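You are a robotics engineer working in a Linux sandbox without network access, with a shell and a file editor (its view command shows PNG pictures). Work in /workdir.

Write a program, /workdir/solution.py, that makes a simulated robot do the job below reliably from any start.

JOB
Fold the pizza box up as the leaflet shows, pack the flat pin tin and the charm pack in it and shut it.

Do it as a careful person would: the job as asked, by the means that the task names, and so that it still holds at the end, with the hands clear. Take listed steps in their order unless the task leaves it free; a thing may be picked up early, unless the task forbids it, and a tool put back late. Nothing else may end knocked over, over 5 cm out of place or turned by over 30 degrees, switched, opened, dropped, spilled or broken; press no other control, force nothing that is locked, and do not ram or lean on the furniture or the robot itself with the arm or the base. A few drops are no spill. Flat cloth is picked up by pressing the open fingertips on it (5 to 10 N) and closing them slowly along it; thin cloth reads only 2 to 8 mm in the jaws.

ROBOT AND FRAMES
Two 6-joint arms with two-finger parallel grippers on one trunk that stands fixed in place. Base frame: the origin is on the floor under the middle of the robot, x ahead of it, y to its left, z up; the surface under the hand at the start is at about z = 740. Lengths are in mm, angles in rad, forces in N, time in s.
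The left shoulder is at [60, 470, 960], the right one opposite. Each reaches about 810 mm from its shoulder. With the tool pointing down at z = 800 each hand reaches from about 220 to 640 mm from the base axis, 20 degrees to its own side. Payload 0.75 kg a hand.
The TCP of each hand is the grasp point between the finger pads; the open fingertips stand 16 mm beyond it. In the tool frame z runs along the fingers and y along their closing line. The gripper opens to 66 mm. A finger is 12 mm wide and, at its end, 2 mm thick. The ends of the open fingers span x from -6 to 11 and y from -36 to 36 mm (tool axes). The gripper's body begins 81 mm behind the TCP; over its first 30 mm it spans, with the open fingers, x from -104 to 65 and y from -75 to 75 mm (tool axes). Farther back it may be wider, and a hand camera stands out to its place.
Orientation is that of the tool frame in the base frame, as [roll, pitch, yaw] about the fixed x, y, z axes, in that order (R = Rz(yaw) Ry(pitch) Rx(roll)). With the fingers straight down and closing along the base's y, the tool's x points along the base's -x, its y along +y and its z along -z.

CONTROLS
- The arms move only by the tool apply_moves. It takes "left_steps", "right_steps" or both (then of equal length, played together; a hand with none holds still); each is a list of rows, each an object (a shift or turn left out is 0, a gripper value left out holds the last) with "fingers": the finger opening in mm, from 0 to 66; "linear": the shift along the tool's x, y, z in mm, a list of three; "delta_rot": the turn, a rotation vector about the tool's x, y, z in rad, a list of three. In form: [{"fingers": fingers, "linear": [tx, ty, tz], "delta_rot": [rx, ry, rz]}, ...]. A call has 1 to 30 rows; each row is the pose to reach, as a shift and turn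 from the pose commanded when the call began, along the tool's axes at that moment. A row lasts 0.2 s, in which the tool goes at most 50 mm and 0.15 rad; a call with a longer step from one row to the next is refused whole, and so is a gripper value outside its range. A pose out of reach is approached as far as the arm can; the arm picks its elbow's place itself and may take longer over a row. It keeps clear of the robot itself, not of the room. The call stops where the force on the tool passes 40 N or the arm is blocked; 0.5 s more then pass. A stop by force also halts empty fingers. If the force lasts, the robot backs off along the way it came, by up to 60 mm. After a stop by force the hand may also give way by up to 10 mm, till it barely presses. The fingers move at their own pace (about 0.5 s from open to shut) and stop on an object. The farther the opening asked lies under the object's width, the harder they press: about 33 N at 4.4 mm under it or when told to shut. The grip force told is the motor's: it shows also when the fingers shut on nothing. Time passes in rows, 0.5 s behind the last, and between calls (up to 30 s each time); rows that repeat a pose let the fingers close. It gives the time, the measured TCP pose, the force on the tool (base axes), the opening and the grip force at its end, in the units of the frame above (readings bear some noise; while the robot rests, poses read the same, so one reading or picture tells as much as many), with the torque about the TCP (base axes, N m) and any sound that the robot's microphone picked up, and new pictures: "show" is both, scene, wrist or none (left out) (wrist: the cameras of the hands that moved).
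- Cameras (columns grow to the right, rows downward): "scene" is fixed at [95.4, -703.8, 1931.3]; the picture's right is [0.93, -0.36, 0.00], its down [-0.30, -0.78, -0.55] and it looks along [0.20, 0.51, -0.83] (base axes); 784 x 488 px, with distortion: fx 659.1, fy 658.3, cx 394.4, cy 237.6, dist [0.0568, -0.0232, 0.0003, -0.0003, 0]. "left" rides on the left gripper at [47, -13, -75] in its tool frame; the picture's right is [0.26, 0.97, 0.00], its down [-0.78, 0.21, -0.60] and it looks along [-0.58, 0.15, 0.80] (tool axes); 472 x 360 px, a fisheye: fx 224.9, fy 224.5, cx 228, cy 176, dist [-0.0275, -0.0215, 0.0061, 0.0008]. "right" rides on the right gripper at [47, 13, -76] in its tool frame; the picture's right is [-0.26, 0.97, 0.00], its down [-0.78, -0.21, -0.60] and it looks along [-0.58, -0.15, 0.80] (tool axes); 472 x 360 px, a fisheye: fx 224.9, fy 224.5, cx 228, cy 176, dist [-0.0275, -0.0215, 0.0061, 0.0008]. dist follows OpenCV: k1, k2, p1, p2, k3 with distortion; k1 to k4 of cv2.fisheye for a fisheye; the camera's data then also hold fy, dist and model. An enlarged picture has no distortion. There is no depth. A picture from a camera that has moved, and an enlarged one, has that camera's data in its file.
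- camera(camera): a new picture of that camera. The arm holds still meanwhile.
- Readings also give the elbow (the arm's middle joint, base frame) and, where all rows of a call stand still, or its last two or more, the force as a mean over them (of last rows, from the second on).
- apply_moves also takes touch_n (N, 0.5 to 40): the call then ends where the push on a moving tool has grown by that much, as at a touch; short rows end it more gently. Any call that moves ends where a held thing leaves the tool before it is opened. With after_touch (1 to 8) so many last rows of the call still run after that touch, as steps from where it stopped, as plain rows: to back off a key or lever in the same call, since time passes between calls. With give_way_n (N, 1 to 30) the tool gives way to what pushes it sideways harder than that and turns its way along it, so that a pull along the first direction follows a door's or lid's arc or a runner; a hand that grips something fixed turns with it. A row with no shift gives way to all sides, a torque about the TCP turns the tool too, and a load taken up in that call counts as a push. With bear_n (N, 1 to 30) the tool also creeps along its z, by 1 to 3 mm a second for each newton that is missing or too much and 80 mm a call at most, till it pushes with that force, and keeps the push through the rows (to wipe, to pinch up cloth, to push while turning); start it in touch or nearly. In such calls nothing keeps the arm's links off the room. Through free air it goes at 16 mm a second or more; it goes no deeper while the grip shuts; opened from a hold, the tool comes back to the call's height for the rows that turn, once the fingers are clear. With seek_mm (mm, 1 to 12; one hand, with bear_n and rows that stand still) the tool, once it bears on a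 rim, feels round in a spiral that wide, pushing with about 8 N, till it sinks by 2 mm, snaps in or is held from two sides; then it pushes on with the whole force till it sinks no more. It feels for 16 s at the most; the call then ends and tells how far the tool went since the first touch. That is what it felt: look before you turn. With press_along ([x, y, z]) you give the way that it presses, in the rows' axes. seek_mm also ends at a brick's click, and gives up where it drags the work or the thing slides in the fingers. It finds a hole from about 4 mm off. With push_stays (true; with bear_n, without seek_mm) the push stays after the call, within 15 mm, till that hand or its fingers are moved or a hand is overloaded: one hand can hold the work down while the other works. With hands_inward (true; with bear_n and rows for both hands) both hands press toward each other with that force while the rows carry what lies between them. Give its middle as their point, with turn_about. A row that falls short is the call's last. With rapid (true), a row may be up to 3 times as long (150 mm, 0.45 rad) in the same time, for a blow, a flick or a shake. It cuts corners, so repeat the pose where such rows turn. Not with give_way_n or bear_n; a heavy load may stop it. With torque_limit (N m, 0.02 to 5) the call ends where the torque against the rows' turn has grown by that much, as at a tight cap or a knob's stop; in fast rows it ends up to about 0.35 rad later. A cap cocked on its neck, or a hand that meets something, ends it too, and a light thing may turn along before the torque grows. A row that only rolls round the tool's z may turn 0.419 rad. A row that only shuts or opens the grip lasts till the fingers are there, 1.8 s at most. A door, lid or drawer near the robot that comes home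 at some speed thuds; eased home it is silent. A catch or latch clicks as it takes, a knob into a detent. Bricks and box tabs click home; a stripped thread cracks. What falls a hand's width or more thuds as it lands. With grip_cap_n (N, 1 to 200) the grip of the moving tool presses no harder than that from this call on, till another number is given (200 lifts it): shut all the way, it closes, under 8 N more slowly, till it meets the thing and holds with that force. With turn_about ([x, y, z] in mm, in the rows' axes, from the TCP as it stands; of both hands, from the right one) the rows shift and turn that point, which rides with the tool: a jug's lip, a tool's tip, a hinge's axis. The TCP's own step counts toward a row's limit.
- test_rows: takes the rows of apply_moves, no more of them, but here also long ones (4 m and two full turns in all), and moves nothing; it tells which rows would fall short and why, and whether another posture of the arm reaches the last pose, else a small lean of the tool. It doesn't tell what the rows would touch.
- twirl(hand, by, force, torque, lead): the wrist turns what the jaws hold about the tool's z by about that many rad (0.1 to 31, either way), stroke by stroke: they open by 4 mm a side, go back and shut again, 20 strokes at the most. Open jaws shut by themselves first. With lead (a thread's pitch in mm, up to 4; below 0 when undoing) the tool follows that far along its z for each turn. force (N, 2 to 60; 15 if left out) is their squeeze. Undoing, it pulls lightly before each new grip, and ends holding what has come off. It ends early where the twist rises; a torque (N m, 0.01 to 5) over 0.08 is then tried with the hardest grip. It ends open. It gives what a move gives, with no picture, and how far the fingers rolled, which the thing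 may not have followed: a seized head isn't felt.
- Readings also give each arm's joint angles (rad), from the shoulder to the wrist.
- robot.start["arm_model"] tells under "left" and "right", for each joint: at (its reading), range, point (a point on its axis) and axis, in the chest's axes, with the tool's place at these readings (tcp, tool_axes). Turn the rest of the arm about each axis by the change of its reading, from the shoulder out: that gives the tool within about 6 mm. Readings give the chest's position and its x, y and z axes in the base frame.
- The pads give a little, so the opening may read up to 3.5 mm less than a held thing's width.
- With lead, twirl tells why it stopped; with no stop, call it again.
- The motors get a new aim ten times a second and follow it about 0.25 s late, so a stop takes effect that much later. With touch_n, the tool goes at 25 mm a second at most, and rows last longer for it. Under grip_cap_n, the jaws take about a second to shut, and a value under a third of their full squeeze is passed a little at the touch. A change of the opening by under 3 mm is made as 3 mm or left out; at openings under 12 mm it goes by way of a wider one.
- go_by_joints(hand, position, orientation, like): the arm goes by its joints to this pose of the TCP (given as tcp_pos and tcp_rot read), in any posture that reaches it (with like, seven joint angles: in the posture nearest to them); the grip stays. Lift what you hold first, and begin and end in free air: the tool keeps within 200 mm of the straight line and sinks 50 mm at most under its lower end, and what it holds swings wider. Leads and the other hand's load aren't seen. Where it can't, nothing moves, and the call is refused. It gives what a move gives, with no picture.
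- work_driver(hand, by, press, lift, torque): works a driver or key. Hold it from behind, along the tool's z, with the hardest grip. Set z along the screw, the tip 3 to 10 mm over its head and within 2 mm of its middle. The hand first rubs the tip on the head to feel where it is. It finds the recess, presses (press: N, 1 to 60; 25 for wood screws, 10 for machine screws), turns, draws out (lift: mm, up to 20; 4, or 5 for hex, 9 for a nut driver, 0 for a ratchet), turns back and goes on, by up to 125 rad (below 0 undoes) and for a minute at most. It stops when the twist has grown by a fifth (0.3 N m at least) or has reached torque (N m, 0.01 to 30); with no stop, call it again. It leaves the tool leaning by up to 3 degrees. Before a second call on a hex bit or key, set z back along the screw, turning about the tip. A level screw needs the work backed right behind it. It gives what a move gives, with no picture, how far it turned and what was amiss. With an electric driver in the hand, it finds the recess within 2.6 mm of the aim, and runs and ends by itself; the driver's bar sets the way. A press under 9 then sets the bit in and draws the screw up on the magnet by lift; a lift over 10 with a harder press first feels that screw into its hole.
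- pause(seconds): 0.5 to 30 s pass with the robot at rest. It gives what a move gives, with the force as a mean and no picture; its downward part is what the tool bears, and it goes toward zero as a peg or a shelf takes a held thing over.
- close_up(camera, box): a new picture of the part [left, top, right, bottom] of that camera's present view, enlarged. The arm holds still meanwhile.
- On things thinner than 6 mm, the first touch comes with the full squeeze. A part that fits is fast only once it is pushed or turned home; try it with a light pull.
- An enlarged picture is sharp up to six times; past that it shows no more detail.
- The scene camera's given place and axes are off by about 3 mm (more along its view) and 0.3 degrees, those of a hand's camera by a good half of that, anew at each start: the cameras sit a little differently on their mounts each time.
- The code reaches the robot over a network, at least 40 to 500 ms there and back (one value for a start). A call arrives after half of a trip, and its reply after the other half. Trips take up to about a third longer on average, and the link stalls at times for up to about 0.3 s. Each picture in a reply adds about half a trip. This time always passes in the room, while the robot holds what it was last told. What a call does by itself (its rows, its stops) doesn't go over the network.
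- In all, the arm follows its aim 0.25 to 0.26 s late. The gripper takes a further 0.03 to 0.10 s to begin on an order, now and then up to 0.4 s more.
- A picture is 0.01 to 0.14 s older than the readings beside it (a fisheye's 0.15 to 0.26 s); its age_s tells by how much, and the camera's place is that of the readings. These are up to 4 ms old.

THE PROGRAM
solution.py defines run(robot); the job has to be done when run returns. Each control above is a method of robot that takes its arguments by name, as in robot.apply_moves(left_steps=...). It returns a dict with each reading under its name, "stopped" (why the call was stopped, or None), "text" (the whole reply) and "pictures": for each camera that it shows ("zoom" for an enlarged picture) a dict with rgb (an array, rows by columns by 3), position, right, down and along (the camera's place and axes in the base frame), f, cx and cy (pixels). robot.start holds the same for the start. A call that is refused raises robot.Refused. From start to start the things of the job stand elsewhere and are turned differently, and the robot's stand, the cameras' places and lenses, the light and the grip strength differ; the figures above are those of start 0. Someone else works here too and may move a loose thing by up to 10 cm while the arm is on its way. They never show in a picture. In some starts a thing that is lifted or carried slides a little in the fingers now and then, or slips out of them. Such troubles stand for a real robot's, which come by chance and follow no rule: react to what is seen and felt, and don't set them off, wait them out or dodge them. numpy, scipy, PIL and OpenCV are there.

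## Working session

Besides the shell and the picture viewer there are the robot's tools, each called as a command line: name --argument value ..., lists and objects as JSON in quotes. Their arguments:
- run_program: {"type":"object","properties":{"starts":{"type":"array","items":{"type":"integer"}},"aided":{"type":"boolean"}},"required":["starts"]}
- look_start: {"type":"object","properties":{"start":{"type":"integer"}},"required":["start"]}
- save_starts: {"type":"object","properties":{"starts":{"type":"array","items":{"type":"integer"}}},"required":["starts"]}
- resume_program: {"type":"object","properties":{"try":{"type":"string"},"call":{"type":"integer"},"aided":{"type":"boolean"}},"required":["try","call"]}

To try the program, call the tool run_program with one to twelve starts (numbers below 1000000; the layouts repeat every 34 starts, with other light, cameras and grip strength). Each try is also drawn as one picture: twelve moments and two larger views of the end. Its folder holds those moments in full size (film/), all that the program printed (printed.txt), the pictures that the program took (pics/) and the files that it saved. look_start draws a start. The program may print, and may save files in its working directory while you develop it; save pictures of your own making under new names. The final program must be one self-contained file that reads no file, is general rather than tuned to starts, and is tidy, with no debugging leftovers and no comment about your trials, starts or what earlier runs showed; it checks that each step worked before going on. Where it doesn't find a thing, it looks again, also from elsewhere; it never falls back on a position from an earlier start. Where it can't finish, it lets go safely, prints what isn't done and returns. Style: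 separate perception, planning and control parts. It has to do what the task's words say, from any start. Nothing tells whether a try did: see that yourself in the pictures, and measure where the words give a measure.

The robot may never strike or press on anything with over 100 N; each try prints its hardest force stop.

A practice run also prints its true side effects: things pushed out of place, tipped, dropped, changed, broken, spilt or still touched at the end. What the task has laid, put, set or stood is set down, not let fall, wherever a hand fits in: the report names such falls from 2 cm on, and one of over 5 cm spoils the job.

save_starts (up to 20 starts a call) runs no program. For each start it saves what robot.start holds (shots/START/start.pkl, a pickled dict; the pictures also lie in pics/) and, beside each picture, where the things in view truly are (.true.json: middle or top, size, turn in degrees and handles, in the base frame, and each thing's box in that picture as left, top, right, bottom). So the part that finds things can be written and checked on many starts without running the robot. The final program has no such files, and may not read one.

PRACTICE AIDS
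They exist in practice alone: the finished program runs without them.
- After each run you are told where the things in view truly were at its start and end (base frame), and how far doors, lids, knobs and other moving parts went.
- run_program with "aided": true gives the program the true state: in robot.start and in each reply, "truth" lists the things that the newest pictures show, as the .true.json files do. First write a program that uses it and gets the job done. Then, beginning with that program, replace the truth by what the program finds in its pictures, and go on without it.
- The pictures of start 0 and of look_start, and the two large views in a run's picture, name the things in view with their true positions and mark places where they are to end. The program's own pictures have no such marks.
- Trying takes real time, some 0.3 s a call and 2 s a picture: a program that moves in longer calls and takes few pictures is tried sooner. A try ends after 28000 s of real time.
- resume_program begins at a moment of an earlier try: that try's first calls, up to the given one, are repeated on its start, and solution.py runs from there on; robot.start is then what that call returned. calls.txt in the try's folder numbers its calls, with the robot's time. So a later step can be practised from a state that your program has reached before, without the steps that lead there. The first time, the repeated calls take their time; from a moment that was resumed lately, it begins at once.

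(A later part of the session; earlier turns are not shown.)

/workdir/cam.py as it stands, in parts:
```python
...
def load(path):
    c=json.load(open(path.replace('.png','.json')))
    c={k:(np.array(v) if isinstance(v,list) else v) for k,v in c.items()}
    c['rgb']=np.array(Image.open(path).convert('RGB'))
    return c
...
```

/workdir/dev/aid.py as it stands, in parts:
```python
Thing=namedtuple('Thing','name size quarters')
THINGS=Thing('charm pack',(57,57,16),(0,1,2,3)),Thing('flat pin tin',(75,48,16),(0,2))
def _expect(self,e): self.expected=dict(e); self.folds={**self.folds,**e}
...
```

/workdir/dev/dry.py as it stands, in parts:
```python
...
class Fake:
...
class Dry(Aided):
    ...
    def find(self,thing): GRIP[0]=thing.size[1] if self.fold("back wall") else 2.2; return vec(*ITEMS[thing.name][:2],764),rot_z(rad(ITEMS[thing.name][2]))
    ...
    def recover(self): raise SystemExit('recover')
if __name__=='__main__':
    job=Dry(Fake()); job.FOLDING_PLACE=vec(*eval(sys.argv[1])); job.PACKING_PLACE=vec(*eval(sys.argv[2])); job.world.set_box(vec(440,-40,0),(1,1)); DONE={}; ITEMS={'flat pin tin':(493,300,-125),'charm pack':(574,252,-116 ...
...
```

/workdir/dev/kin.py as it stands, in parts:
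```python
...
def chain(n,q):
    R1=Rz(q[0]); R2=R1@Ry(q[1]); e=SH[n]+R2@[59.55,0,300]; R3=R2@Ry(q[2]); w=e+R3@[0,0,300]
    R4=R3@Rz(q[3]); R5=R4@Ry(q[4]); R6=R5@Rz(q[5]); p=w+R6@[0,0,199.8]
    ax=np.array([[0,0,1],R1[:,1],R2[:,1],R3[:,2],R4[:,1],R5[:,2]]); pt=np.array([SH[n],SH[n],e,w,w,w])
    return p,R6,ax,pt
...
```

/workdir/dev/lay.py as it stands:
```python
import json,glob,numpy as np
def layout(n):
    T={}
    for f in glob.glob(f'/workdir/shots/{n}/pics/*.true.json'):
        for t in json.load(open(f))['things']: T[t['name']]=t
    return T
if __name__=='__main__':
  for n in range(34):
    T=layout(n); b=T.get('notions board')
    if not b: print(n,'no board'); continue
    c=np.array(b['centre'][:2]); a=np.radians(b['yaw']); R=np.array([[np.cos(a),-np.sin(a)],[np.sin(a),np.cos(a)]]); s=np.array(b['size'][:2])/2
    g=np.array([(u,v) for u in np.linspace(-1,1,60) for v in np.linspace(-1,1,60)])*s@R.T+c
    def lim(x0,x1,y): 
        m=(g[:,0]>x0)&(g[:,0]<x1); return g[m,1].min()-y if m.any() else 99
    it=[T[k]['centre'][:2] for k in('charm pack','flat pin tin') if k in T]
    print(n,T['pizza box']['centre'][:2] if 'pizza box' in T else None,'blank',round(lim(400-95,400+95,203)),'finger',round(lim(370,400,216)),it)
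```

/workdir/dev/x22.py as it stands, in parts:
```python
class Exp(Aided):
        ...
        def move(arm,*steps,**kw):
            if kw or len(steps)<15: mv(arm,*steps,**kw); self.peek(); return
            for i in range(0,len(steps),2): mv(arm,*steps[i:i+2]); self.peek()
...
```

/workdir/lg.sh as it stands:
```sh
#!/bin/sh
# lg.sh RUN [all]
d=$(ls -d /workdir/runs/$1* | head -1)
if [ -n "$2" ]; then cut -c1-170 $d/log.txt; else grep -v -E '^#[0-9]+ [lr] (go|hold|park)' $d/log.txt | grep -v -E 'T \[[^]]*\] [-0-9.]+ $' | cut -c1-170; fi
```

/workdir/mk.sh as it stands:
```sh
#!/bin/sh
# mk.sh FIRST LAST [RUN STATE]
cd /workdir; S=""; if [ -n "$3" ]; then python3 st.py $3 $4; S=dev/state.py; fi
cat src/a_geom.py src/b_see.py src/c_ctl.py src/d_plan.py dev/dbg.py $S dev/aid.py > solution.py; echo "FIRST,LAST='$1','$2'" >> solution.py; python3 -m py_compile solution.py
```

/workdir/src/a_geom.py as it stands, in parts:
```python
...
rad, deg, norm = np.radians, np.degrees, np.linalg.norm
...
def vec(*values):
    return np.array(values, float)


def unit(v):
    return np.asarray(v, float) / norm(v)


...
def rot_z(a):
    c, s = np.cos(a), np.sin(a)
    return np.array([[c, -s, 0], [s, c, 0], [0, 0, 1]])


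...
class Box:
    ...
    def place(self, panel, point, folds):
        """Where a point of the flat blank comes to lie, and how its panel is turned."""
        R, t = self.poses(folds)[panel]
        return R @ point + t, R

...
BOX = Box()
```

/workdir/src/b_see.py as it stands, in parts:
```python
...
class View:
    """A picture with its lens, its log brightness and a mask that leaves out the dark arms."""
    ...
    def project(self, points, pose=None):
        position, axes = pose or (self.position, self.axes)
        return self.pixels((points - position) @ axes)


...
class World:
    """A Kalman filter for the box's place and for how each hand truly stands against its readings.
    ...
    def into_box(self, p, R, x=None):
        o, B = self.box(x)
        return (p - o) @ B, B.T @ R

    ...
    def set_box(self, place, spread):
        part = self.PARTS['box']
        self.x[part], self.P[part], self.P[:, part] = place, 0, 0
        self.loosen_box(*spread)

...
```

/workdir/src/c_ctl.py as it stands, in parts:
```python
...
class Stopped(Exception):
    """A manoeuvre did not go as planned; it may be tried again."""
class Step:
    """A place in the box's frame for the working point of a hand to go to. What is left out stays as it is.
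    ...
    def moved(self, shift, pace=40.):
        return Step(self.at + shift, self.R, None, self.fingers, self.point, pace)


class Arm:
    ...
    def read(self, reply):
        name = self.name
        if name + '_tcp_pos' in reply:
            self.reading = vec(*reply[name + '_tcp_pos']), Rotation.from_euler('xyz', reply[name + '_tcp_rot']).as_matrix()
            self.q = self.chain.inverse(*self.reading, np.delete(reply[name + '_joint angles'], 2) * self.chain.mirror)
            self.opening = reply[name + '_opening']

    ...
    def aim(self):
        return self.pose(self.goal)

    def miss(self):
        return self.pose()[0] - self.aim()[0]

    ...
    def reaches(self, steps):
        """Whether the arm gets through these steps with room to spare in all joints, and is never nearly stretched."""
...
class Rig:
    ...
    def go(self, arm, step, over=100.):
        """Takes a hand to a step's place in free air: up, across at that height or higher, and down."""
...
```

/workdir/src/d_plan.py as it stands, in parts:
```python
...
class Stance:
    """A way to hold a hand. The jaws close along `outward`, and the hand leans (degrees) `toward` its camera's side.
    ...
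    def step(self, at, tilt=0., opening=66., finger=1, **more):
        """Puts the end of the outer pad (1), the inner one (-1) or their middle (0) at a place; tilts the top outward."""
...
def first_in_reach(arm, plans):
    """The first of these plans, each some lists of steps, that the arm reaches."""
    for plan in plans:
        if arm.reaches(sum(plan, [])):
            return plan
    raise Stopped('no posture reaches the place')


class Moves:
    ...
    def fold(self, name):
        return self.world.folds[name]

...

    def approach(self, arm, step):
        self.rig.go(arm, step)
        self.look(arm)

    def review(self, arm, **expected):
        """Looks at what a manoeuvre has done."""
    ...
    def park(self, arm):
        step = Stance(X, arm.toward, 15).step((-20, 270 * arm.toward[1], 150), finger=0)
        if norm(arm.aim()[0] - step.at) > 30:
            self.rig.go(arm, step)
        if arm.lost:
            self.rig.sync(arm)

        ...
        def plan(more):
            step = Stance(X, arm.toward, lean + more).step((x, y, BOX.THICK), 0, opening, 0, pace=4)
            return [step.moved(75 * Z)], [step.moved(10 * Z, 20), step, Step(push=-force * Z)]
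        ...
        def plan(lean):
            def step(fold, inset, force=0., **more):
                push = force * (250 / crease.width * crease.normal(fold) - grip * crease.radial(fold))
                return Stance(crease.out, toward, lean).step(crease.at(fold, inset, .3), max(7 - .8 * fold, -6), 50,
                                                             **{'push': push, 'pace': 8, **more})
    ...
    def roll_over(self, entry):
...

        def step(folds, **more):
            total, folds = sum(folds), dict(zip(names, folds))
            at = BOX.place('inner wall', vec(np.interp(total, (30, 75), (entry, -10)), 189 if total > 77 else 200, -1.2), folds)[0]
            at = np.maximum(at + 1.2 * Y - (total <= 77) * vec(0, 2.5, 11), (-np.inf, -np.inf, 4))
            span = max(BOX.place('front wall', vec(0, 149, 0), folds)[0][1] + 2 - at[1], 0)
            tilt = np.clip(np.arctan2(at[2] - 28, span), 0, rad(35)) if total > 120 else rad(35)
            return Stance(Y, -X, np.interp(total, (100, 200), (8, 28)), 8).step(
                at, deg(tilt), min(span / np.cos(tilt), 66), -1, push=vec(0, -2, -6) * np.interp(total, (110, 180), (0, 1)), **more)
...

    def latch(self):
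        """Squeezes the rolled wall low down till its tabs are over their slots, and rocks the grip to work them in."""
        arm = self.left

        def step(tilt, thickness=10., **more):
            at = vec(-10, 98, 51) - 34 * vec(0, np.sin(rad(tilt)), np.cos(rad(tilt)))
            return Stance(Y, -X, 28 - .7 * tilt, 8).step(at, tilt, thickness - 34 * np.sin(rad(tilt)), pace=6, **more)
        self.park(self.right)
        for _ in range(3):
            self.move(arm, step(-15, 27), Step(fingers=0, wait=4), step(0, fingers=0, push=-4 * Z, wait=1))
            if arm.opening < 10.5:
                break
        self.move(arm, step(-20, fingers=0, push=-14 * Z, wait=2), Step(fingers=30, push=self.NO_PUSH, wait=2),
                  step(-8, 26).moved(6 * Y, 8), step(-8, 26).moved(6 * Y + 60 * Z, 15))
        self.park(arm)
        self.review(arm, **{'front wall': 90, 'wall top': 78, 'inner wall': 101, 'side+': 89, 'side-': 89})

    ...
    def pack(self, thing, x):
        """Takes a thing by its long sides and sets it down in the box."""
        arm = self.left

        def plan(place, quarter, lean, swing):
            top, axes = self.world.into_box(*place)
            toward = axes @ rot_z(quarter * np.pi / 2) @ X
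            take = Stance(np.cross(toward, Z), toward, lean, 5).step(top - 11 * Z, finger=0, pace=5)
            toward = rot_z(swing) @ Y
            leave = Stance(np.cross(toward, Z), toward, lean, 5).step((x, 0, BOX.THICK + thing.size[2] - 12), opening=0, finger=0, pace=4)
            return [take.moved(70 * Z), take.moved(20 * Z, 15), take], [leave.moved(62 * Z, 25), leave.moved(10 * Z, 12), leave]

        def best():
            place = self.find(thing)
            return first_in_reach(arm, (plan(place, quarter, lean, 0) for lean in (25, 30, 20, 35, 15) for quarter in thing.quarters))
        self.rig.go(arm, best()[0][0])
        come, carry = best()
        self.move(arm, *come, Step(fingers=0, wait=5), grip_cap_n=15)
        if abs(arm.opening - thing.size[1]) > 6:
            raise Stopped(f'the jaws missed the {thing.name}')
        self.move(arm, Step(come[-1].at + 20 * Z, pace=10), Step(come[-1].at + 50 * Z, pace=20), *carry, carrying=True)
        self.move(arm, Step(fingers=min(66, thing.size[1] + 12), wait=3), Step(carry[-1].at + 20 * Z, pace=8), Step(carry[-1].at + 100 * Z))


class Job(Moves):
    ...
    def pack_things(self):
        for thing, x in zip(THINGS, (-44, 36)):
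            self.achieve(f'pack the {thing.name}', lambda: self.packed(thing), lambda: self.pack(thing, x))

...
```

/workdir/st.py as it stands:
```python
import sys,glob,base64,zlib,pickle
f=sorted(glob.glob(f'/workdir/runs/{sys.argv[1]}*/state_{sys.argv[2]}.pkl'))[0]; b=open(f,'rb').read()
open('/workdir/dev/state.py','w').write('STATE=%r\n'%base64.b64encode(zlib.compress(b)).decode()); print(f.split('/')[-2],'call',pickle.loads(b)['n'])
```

```bash
cd /workdir && python3 - <<'E'
s=open('src/d_plan.py').read()
a=s.index("        def step(folds, **more):\n            total"); b=s.index("    def latch(self):")
s=s[:a]+'''        def step(folds, lever=36., force=0., **more):
            total, folds = sum(folds), dict(zip(names, folds))
            at, R = BOX.place('inner wall', vec(np.interp(total, (30, 75), (entry, -10)), 152.5 + lever if total > 77 else 200, -1.2), folds)
            at = np.maximum(at + 1.2 * Y - (total <= 77) * vec(0, 2.5, 11), (-np.inf, -np.inf, 4))
            span = max(BOX.place('front wall', vec(0, 149, 0), folds)[0][1] + 2 - at[1], 0)
            tilt = np.clip(np.arctan2(at[2] - 28, span), 0, rad(35)) if total > 120 else rad(35)
            return Stance(Y, -X, np.interp(total, (100, 200), (8, 28)), 8).step(
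                at, deg(tilt), min(span / np.cos(tilt), 66), -1, push=force * np.minimum(R @ Z, (1, -.2, 1)), **more)
        self.approach(arm, step([self.fold(n) for n in names]).moved(20 * Y + 60 * Z))
        wall, top, inner = now = [self.fold(n) for n in names]
        self.move(arm, step(now).moved(14 * Y, 15), step(now).moved(5 * Y, 10),
                  *[step((a, top + 6, inner + 6), pace=8) for a in np.linspace(wall, 90, 18)], grip_cap_n=200)
        # The wall top has to fold first and press the ears down: so the finger pushes close to it before it slides on.
        keys = [(top + 6, inner + 6, 36, 4), (top / 2 + 40, inner + 10, 20, 10), (70, inner + 8, 12, 17),
                (95, inner + 8, 12, 22), (95, inner / 2 + 35, 24, 9), (92, 62, 36, 6)]
        level, down = ([step((90, *k[:2]), *k[2:], pace=7) for a, b in zip(part, part[1:]) for k in np.linspace(a, b, 6)[1:]]
                       for part in (keys[:4], keys[3:]))
        self.move(arm, *level, Step(wait=2))
        self.move(arm, *down)
        if norm(arm.miss()) > 15:
            raise Stopped('the strip did not roll over')

'''+s[b:]
s=s.replace("""    def approach(self, arm, step):
""","""    def approach(self, arm, step):
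        other = self.other(arm)
        if not other.push.any() and norm(other.aim()[0] - step.at) < 220:
            self.park(other)
""")
s=s.replace("step(-8, 26).moved(6 * Y, 8), step(-8, 26).moved(6 * Y + 60 * Z, 15))","step(0, 30).moved(10 * Y, 8), step(0, 30).moved(10 * Y + 60 * Z, 15))")
a=s.index("        def plan(place, quarter, lean, swing):"); b=s.index("        self.rig.go(arm, best()[0][0])\n        come, carry")
s=s[:a]+'''        def plan(top, toward, lean):
            take = Stance(np.cross(toward, Z), toward, lean, 5).step(top - 11 * Z, finger=0, pace=5)
            leave = Stance(X, Y, lean, 5).step((x, 0, BOX.THICK + thing.size[2] - 12), opening=0, finger=0, pace=4)
            return [take.moved(70 * Z), take.moved(20 * Z, 15), take], [leave.moved(62 * Z, 25), leave.moved(10 * Z, 12), leave]

        def best():
            top, axes = self.world.into_box(*self.find(thing))
            home = self.world.into_box(arm.chain.shoulder, axes)[0] - top
            ways = sorted((axes @ rot_z(k * np.pi / 2) @ X for k in thing.quarters), key=lambda way: -way @ home)
            return first_in_reach(arm, (plan(top, way, lean) for way in ways[:2] for lean in (25, 30, 20, 35, 15)))
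'''+s[b:]
open('src/d_plan.py','w').write(s)
E
./mk.sh calibrate finish; cat > /tmp/pk.py <<'E'
import sys; sys.path.insert(0,'/workdir/dev')
exec(open('/workdir/dev/dry.py').read().split("if __name__")[0])
from lay import layout
for n in range(34):
    T=layout(n); ITEMS={k:(*T[k]['centre'][:2],T[k]['yaw']) for k in ('charm pack','flat pin tin') if k in T}
    job=Dry(Fake()); job.world.set_box(vec(412,-50,0),(1,1)); job.world.folds['back wall']=20; job.park(job.left)
    for t,x in zip(THINGS,(-44,36)):
        if t.name not in ITEMS: print(n,'no',t.name); continue
        try: job.pack(t,x)
        except Stopped as e: print(n,t.name,ITEMS[t.name],e)
E
python3 /tmp/pk.py; ./mk.sh fold_front fold_front 082_start8 fold_ears
```

```text
0 flat pin tin (358.0, 365.0, 158.0) no posture reaches the place
082_start8 call 138
```

resume_program --try "082_start8" --call 138 --aided true

```text
start 8: the program ran to its end; ended at 366 s after 53 calls; force stops 0; side effects: none; picture: runs/084_start8/film.png
truly, at the start (base frame, mm): pizza box middle [390.0, -140.0, 741.0], turned 180.0 degrees; flat pin tin middle [430.0, 236.0, 756.0], turned 176.0 degrees; pizza box inside top [390.0, -142.0, 743.0], turned 180.0 degrees; charm pack middle [430.0, 142.0, 756.0], turned -175.0 degrees; pizza box right side middle [274.0, -140.0, 741.0], turned to 0.0 degrees (shut 90.0, open 0.0); pizza box right back ear middle [274.0, -261.0, 741.0], turned to 0.0 degrees (shut 90.0, open 0.0); pizza box right front ear middle [274.0, -18.0, 741.0], turned to -0.0 degrees (shut 90.0, open 0.0); pizza box back wall middle [390.0, -262.0, 741.0], turned to -0.0 degrees (shut 90.0, open 0.0); pizza box front wall middle [390.0, -19.0, 741.0], turned to -0.0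 degrees (shut 90.0, open 0.0); pizza box inner wall middle [390.0, 36.0, 741.0], turned to 0.0 degrees (shut 90.0, open 0.0); notions board middle [430.0, 189.0, 744.0], turned -180.0 degrees; pizza box wall top middle [390.0, 9.0, 741.0], turned to -0.0 degrees (shut 90.0, open 0.0); pizza box left side middle [506.0, -140.0, 741.0], turned to 0.0 degrees (shut 90.0, open 0.0); pizza box left back ear middle [506.0, -261.0, 741.0], turned to 0.0 degrees (shut 90.0, open 0.0); pizza box left front ear middle [506.0, -18.0, 741.0], turned to -0.0 degrees (shut 90.0, open 0.0); pizza box right lid wing middle [284.0, -381.0, 741.0], turned to 0.0 degrees (shut 90.0, open 0.0)
truly, at the end (base frame, mm): pizza box middle [398.0, -116.0, 741.0], turned 177.0 degrees; flat pin tin middle [430.0, 236.0, 756.0], turned 176.0 degrees; pizza box inside top [398.0, -118.0, 743.0], turned 177.0 degrees; charm pack middle [430.0, 142.0, 756.0], turned -175.0 degrees; pizza box wall top middle [402.0, -23.0, 791.0], turned to 90.1 degrees (shut 90.0, open 0.0); pizza box inner wall middle [402.0, -27.0, 766.0], turned to 89.1 degrees (shut 90.0, open 0.0); pizza box front wall middle [403.0, -19.0, 766.0], turned to 89.4 degrees (shut 90.0, open 0.0); pizza box right front ear middle [340.0, -20.0, 766.0], turned to 89.6 degrees (shut 90.0, open 0.0); pizza box left side middle [490.0, -121.0, 766.0], turned to 89.3 degrees (shut 90.0, open 0.0); pizza box right side middle [306.0, -112.0, 766.0], turned to 89.3 degrees (shut 90.0, open 0.0); pizza box lid middle [387.0, -353.0, 742.0], turned to -1.5 degrees (shut 90.0, open 0.0); pizza box right lid wing middle [281.0, -351.0, 742.0], turned to 1.3 degrees (shut 90.0, open 0.0); pizza box lid flap middle [381.0, -465.0, 742.0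], turned to 0.2 degrees (shut 90.0, open 0.0); pizza box left lid wing middle [493.0, -362.0, 742.0], turned to 1.3 degrees (shut 90.0, open 0.0); pizza box left back ear middle [458.0, -215.0, 766.0], turned to 85.4 degrees (shut 90.0, open 0.0); pizza box back wall middle [392.0, -237.0, 742.0], turned to 1.2 degrees (shut 90.0, open 0.0)
truly, parts that move: pizza box right side turns from 90 (shut) to 0 (open) degrees: 0 at the start, 0 to 91.2 on the way, 89.3 at the end; pizza box right back ear turns from 90 (shut) to 0 (open) degrees: 0 at the start, 0 to 84.3 on the way, 84 at the end; pizza box right front ear turns from 90 (shut) to 0 (open) degrees: -0 at the start, -0 to 92.5 on the way, 89.6 at the end; pizza box back wall turns from 90 (shut) to 0 (open) degrees: -0 at the start, -0 to 1.3 on the way, 1.2 at the end; pizza box front wall turns from 90 (shut) to 0 (open) degrees: -0 at the start, -0 to 90 on the way, 89.4 at the end; pizza box inner wall turns from 90 (shut) to 0 (open) degrees: 0 at the start, 0 to 109.8 on the way, 89.1 at the end; pizza box wall top turns from 90 (shut) to 0 (open) degrees: -0 at the start, -0 to 98.1 on the way, 90.1 at the end; pizza box left side turns from 90 (shut) to 0 (open) degrees: 0 at the start, 0 to 92 on the way, 89.3 at the end
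```

```bash
cd /workdir && ./lg.sh 084 | sed -n '/roll_over/,$p' | sed 's/stopped in row/row/; s/; the comma.*//' | cut -c1-150 | head -30
```

```text
#172 l roll_over [-10.  92.  93.] err [ 1.7  2.8 -0.8] F [-8. 13.  3.] o 9.4
#173 l roll_over [-10.  78.  50.] err [ 1.8  0.8 -2.9] F [-0. -0. 16.] o 26.4
#174 l roll_over [-10.  73.  19.] err [ 2.  -3.1  5.6] F [-0.  2. 11.] o 27.9
  !#175 row 4 (left hand): the held thing left the tool
#178 l latch [-10.  98.  17.] err [-3.  -3.3 -0.2] F [  8. -19.  -4.] o 8.3
#180 l latch [-10. 108.  77.] err [-2.1 -3.5  1.6] F [-0.  0. -8.] o 29.6
  #184 T [ 397.7 -116.2] -2.6 side-=89.0 side+=89.1 front ear-=89.6 front wall=89.6 wall top=77.1 inner wall=101.9
  !#188  | heard: click, click
#188 l press_wall [-0. 78. 52.] err [ 0.7 -2.2 -0.9] F [-3.  1. 24.] o 0.0
#189 l press_wall [ -0.  78. 122.] err [-0.9 -0.6 -2.5] F [-0.  0. -7.] o 0.0
  #191 T [ 398.1 -116.7] -2.7 wall top=90.1 inner wall=89.1
== state fold_front at call 191 clock 365.1
```

```bash
cd /workdir && ./mk.sh calibrate finish; cat > /tmp/pk2.py <<'E'
exec(open('/workdir/dev/dry.py').read().split("if __name__")[0])
job=Dry(Fake()); job.world.set_box(vec(412,-50,0),(1,1)); arm=job.left
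for x in (-44,36):
  for sw in (0,90):
    t=rot_z(rad(sw))@Y
    print('leave',x,sw,[l for l in range(0,50,5) if arm.reaches([Stance(np.cross(t,Z),t,l,5).step((x,0,z),finger=0) for z in (7,69)])])
for x in (230,300,380,500,580,660):
  for y in (100,250,370,460):
    top=vec(x-412,y+50,13); home=vec(60-x,470-y,0); out=[]
    for a in (-90,-45,0,45,90,180):
        t=rot_z(rad(a))@unit(home)
        L=[l for l in range(0,50,5) if arm.reaches([Stance(np.cross(t,Z),t,l,5).step(top+z*Z,finger=0) for z in (0,70)])]
        out.append(f'{min(L)}-{max(L)}' if L else '-')
    print(x,y,out)
E
python3 /tmp/pk2.py
```

```text
leave -44 0 [10, 15, 20, 25, 30, 35, 40, 45]
leave -44 90 [15, 20, 25, 30, 35, 40, 45]
leave 36 0 [25, 30, 35, 40, 45]
leave 36 90 [40, 45]
230 100 ['0-45', '0-45', '0-25', '0-45', '0-45', '-']
230 250 ['0-45', '0-35', '0-15', '0-35', '0-45', '-']
230 370 ['0-35', '0-25', '0-10', '0-25', '0-35', '-']
230 460 ['0-30', '0-45', '0-10', '0-45', '0-30', '-']
300 100 ['0-45', '0-45', '0-25', '0-45', '0-45', '-']
300 250 ['0-45', '0-45', '0-20', '0-40', '0-45', '-']
300 370 ['0-45', '0-35', '0-15', '0-30', '0-45', '-']
300 460 ['0-45', '0-30', '0-15', '0-30', '0-45', '-']
380 100 ['0-45', '0-45', '0-30', '0-45', '0-45', '-']
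380 250 ['0-45', '0-45', '0-25', '0-45', '0-45', '-']
380 370 ['0-45', '0-45', '0-20', '0-45', '0-45', '-']
380 460 ['0-45', '0-40', '0-20', '0-40', '0-45', '-']
500 100 ['0-25', '0-45', '5-40', '0-45', '0-25', '-']
500 250 ['0-45', '0-45', '0-30', '0-45', '0-45', '-']
500 370 ['0-45', '0-45', '0-30', '0-45', '0-45', '-']
500 460 ['0-45', '0-45', '0-25', '0-45', '0-45', '-']
580 100 ['-', '25-45', '20-45', '25-45', '-', '-']
580 250 ['0-40', '0-45', '0-35', '0-45', '0-40', '-']
580 370 ['0-45', '0-45', '0-35', '0-45', '0-45', '-']
580 460 ['0-45', '0-45', '0-35', '0-45', '0-45', '-']
660 100 ['-', '-', '40-45', '-', '-', '-']
660 250 ['-', '25-45', '20-45', '25-45', '-', '-']
660 370 ['-', '15-45', '10-40', '15-45', '-', '-']
660 460 ['-', '10-45', '10-40', '10-45', '-', '-']
```

```bash
cd /workdir && python3 - <<'E'
s=open('src/d_plan.py').read()
s=s.replace("for way in ways[:2] for lean in (25, 30, 20, 35, 15)","for lean in (25, 20, 30, 15, 10, 35) for way in ways[:3]").replace("zip(THINGS, (-44, 36))","zip(THINGS, (-44, 33))").replace("thing.size[1] + 12), wait","thing.size[1] + 10), wait")
open('src/d_plan.py','w').write(s)
s=open('dev/aid.py').read()
s=s.replace("THINGS=Thing('charm pack',(57,57,16),(0,1,2,3)),Thing('flat pin tin',(75,48,16),(0,2))","THINGS=Thing('flat pin tin',(75,48,16),(0,2)),Thing('charm pack',(57,57,16),(0,1,2,3))")
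open('dev/aid.py','w').write(s)
E
cat > dev/pv.py <<'E'
import os,sys,pickle,glob,time
exec(open('/workdir/src/a_geom.py').read()+open('/workdir/src/b_see.py').read())
np.set_printoptions(precision=1, suppress=True, linewidth=170)
def shots(run): return pickle.load(open(sorted(glob.glob(f'/workdir/runs/{run}*/shots.pkl'))[0],'rb'))
def view_of(s):
    p=dict(s['pic'])
    if 'png' in p: p['rgb']=cv2.imdecode(np.frombuffer(p.pop('png'),np.uint8),1)
    return View(p)
def montage(ims,cols,name='m0.png',w=None):
    if w: ims=[cv2.resize(i,(w,round(i.shape[0]*w/i.shape[1])),interpolation=cv2.INTER_AREA) for i in ims]
    ims=ims+[0*ims[0]]*(-len(ims)%cols); cv2.imwrite('/workdir/'+name,np.vstack([np.hstack(ims[i:i+cols]) for i in range(0,len(ims),cols)])[...,::-1])
def label(im,t): im=im.copy(); cv2.putText(im,t,(4,16),0,.55,(0,0,0),3); cv2.putText(im,t,(4,16),0,.55,(0,255,0),1); return im
if __name__=='__main__':
    S=shots(sys.argv[1]); print([(i,s['tag'],s['hand'][0]) for i,s in enumerate(S)])
    montage([label(view_of(S[i]).rgb,f"{i} {S[i]['tag']} {S[i]['hand']}") for i in eval(sys.argv[2])],5,w=330)
E
python3 dev/pv.py 082_start4 'range(8,43)' | tr -d "'" | cut -c1-1500
```

```text
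[(0, cal, l), (1, cal, l), (2, cal, l), (3, cal, r), (4, cal, r), (5, cal, r), (6, find, l), (7, find, l), (8, drag, r), (9, drag, r), (10, hold, r), (11, lift_edge, l), (12, release, r), (13, drag, r), (14, drag, r), (15, hold, l), (16, sweep, r), (17, sweep, r), (18, hold, l), (19, tip_base, r), (20, release, l), (21, hold, l), (22, sweep, r), (23, sweep, r), (24, turn_ear, r), (25, turn_ear, r), (26, turn_ear, r), (27, turn_ear, r), (28, hold, r), (29, turn_ear, l), (30, turn_ear, l), (31, turn_ear, l), (32, turn_ear, l), (33, release, r), (34, hold, l), (35, tip_base, r), (36, release, l), (37, hold, r), (38, sweep, l), (39, sweep, l), (40, roll_over, l), (41, latch, l), (42, press_wall, l), (43, press_wall, l), (44, drag, r), (45, drag, r), (46, recover, r), (47, hold, l), (48, lift_edge, r), (49, lift, r), (50, twist, r), (51, twist, r), (52, twist, r), (53, twist, r), (54, twist, r), (55, twist, r), (56, sweep, r), (57, sweep, r), (58, sweep, r), (59, sweep, r), (60, hold, l), (61, raise_lid, r), (62, raise_lid, r), (63, find, l), (64, find, l), (65, recover, r), (66, find, l), (67, find, l), (68, recover, r), (69, find, l), (70, find, l), (71, recover, r), (72, find, l), (73, find, l), (74, recover, r), (75, find, l)]
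```

View /workdir/m0.png

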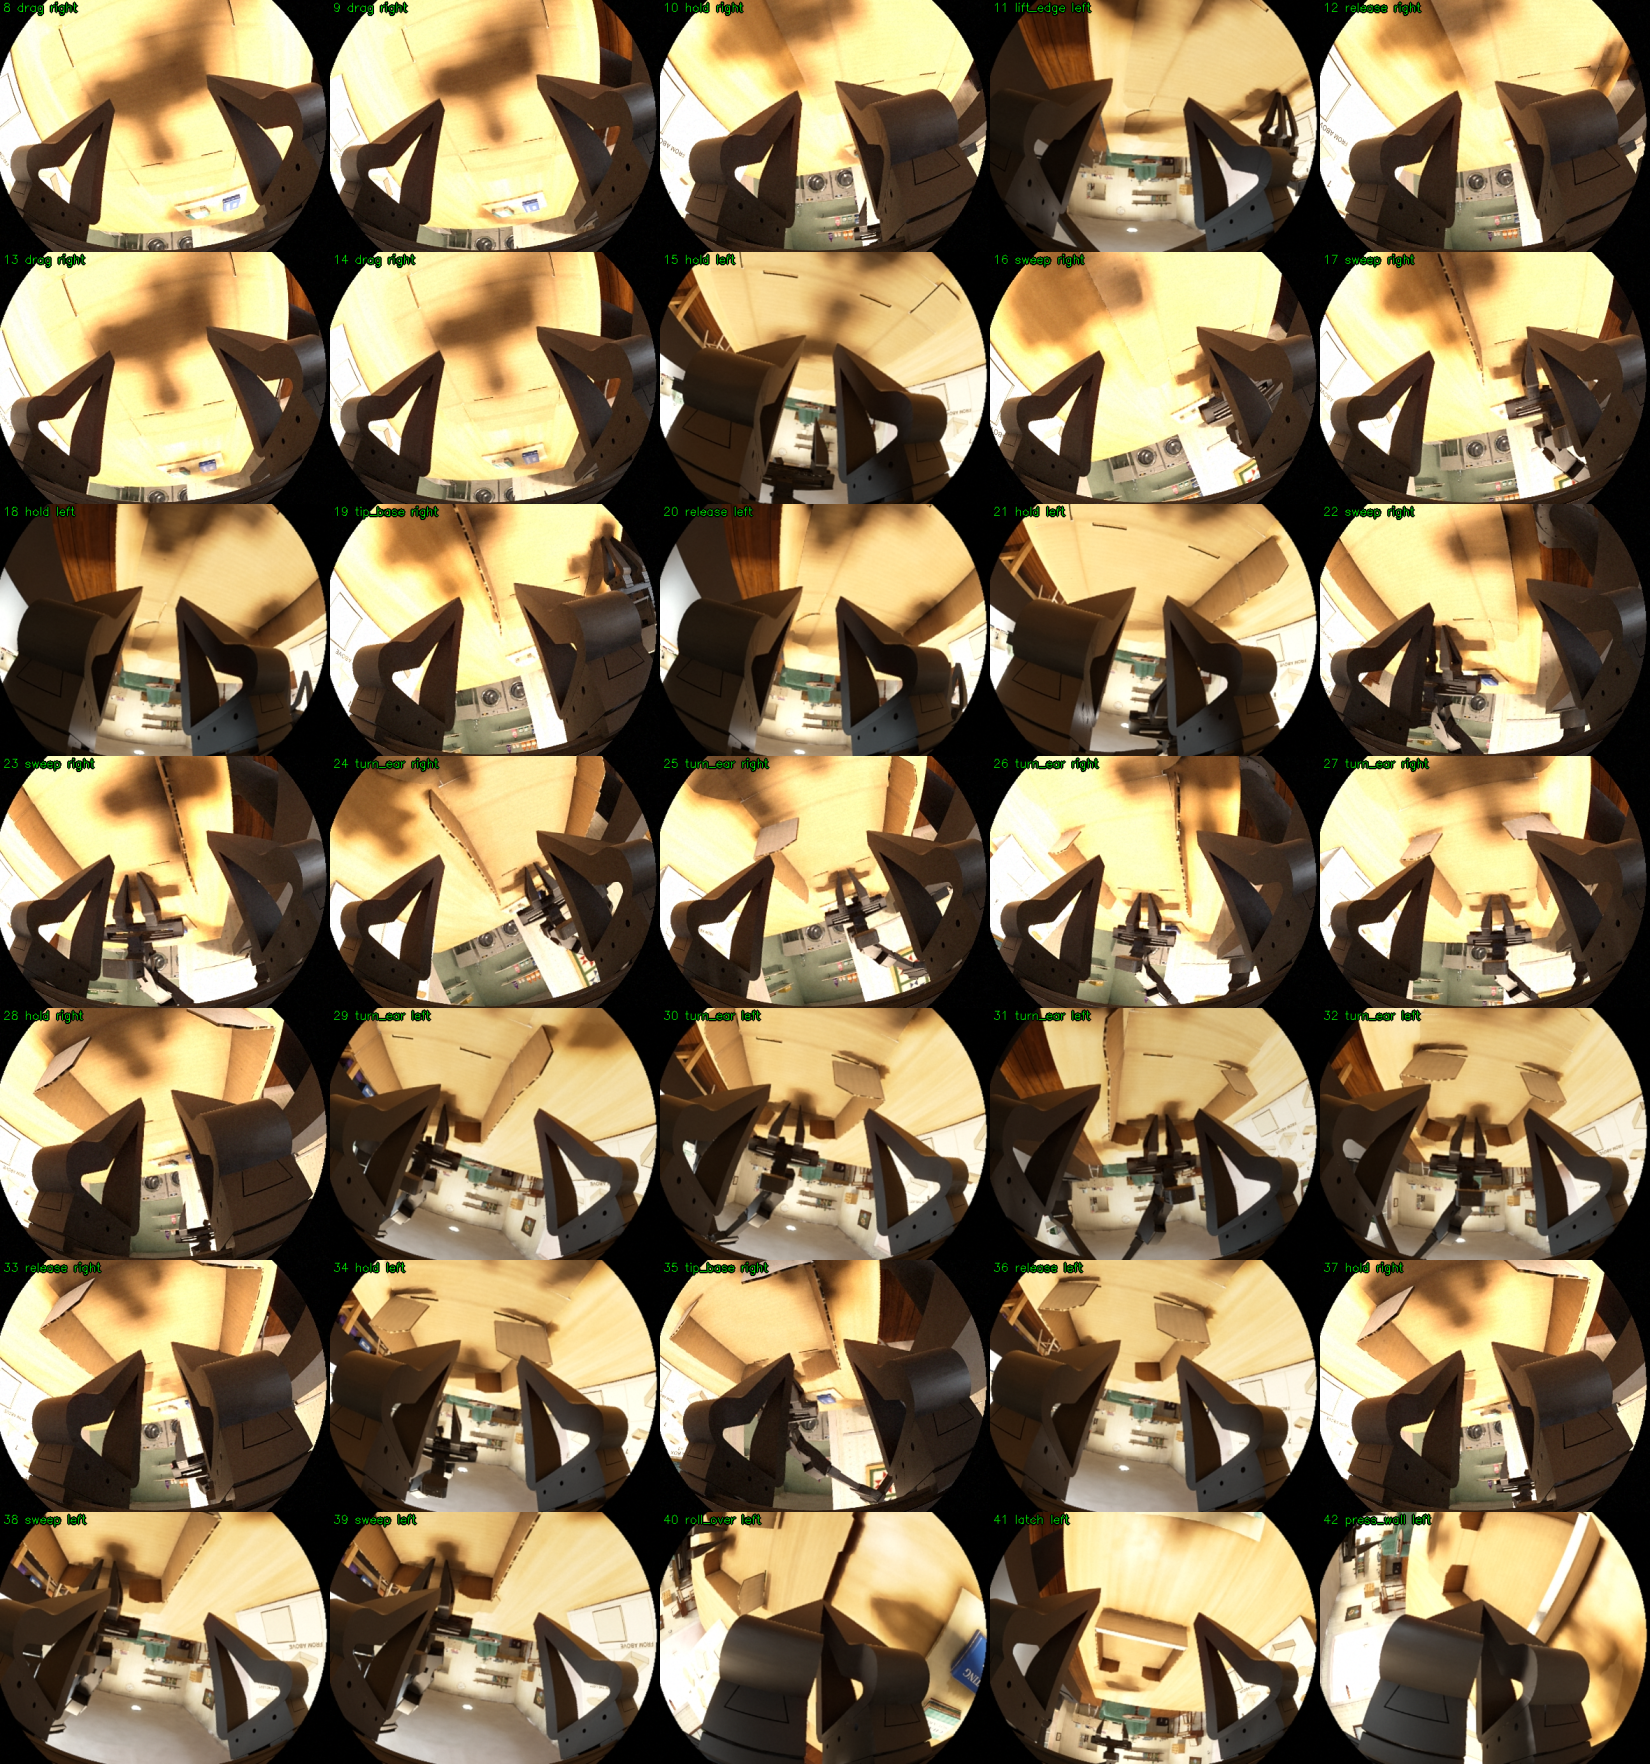

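```bash
cd /workdir && python3 dev/pv.py 080 '[10,13,14,15,16,17,18,19,20,22,24,25,26,27,28,29,30,31,32,33,36,40,41,42,43,44,45][2:]' | tr -d "'" | cut -c1-900
```

```text
[(0, release, r), (1, hold, l), (2, tip_base, r), (3, release, l), (4, hold, r), (5, sweep, l), (6, sweep, l), (7, roll_over, l), (8, latch, l), (9, press_wall, l), (10, press_wall, l), (11, press_wall, l), (12, press_wall, l), (13, drag, r), (14, drag, r), (15, hold, l), (16, lift_edge, r), (17, lift, r), (18, twist, r), (19, twist, r), (20, twist, r), (21, twist, r), (22, lift_edge, r), (23, lift, r), (24, twist, r), (25, twist, r), (26, sweep, r), (27, sweep, r), (28, sweep, r), (29, sweep, r), (30, hold, l), (31, raise_lid, r), (32, raise_lid, r), (33, find, l), (34, find, l), (35, find, l), (36, find, l), (37, find, l), (38, find, l), (39, find, l), (40, find, l), (41, lower_lid, l), (42, lower_lid, r), (43, lower_lid, l), (44, tuck_flap, l), (45, finish, l)]
```

View /workdir/m0.png

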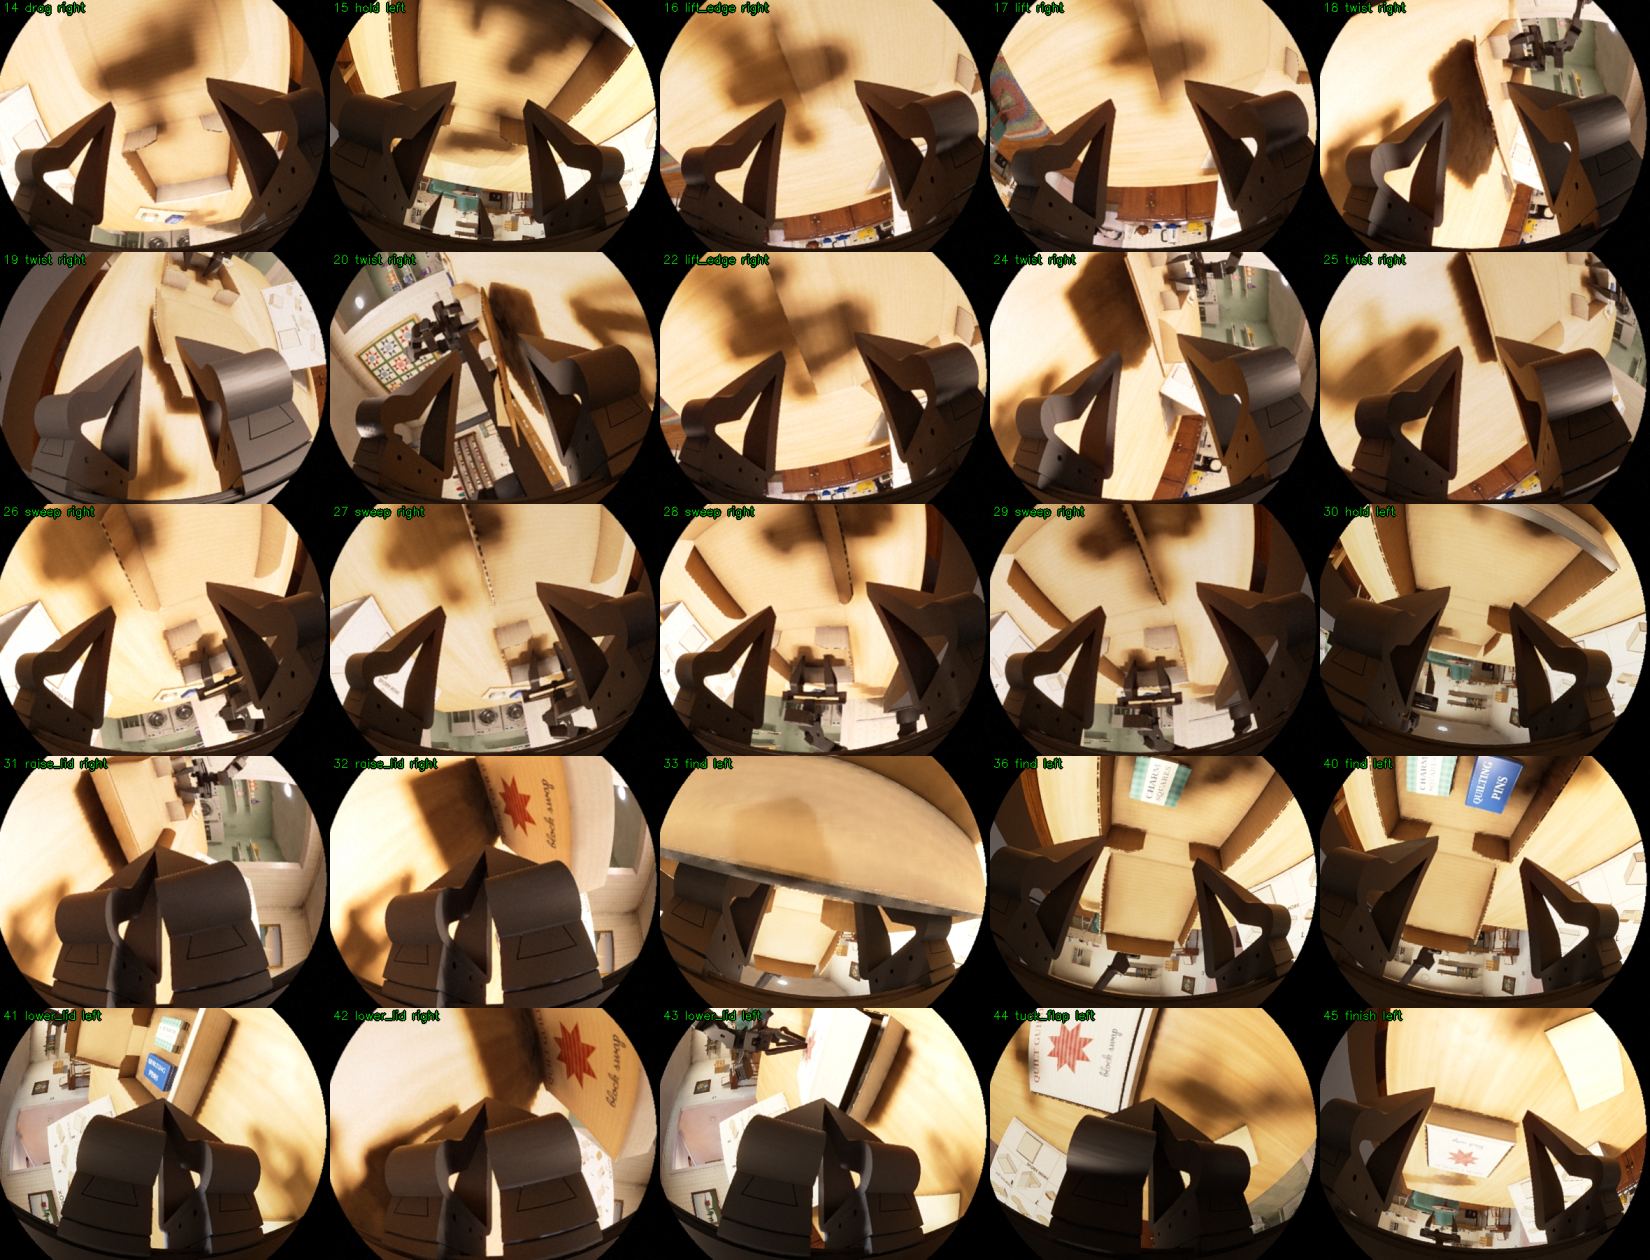

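```bash
cd /workdir && cp src/b_see.py old/b_see_flat.py && cat > /tmp/fm.py <<'E'
exec(open('/workdir/dev/pv.py').read().split("if __name__")[0])
S=shots('080'); ims=[]
PARTS=[[(2,9,2.5,16),(-11,20,23,-34)],[(-11,20,23,-34),(-12,21,33,-39),(-14,22,39,-50),(-18,24,40,-72)]]
for i in (19,16,41,36,31,30):
    s=S[i]; v=view_of(s); im=v.rgb.copy()
    for sg in (1,-1):
        for part in PARTS:
            c=np.array([[(x,sg*(y+s['opening']/2),z) for x in (a,b) for y in (0,w)] for a,b,w,z in part]).reshape(-1,3)
            pts=np.array([np.linspace(p,q,6) for p in c for q in c]).reshape(-1,3)
            cv2.polylines(im,[cv2.convexHull(np.int32(v.project(pts,World.MOUNTS[s['hand']])))],True,(0,255,0))
    ims.append(im)
montage(ims,3)
E
python3 /tmp/fm.py
```

```text
(no output)
```

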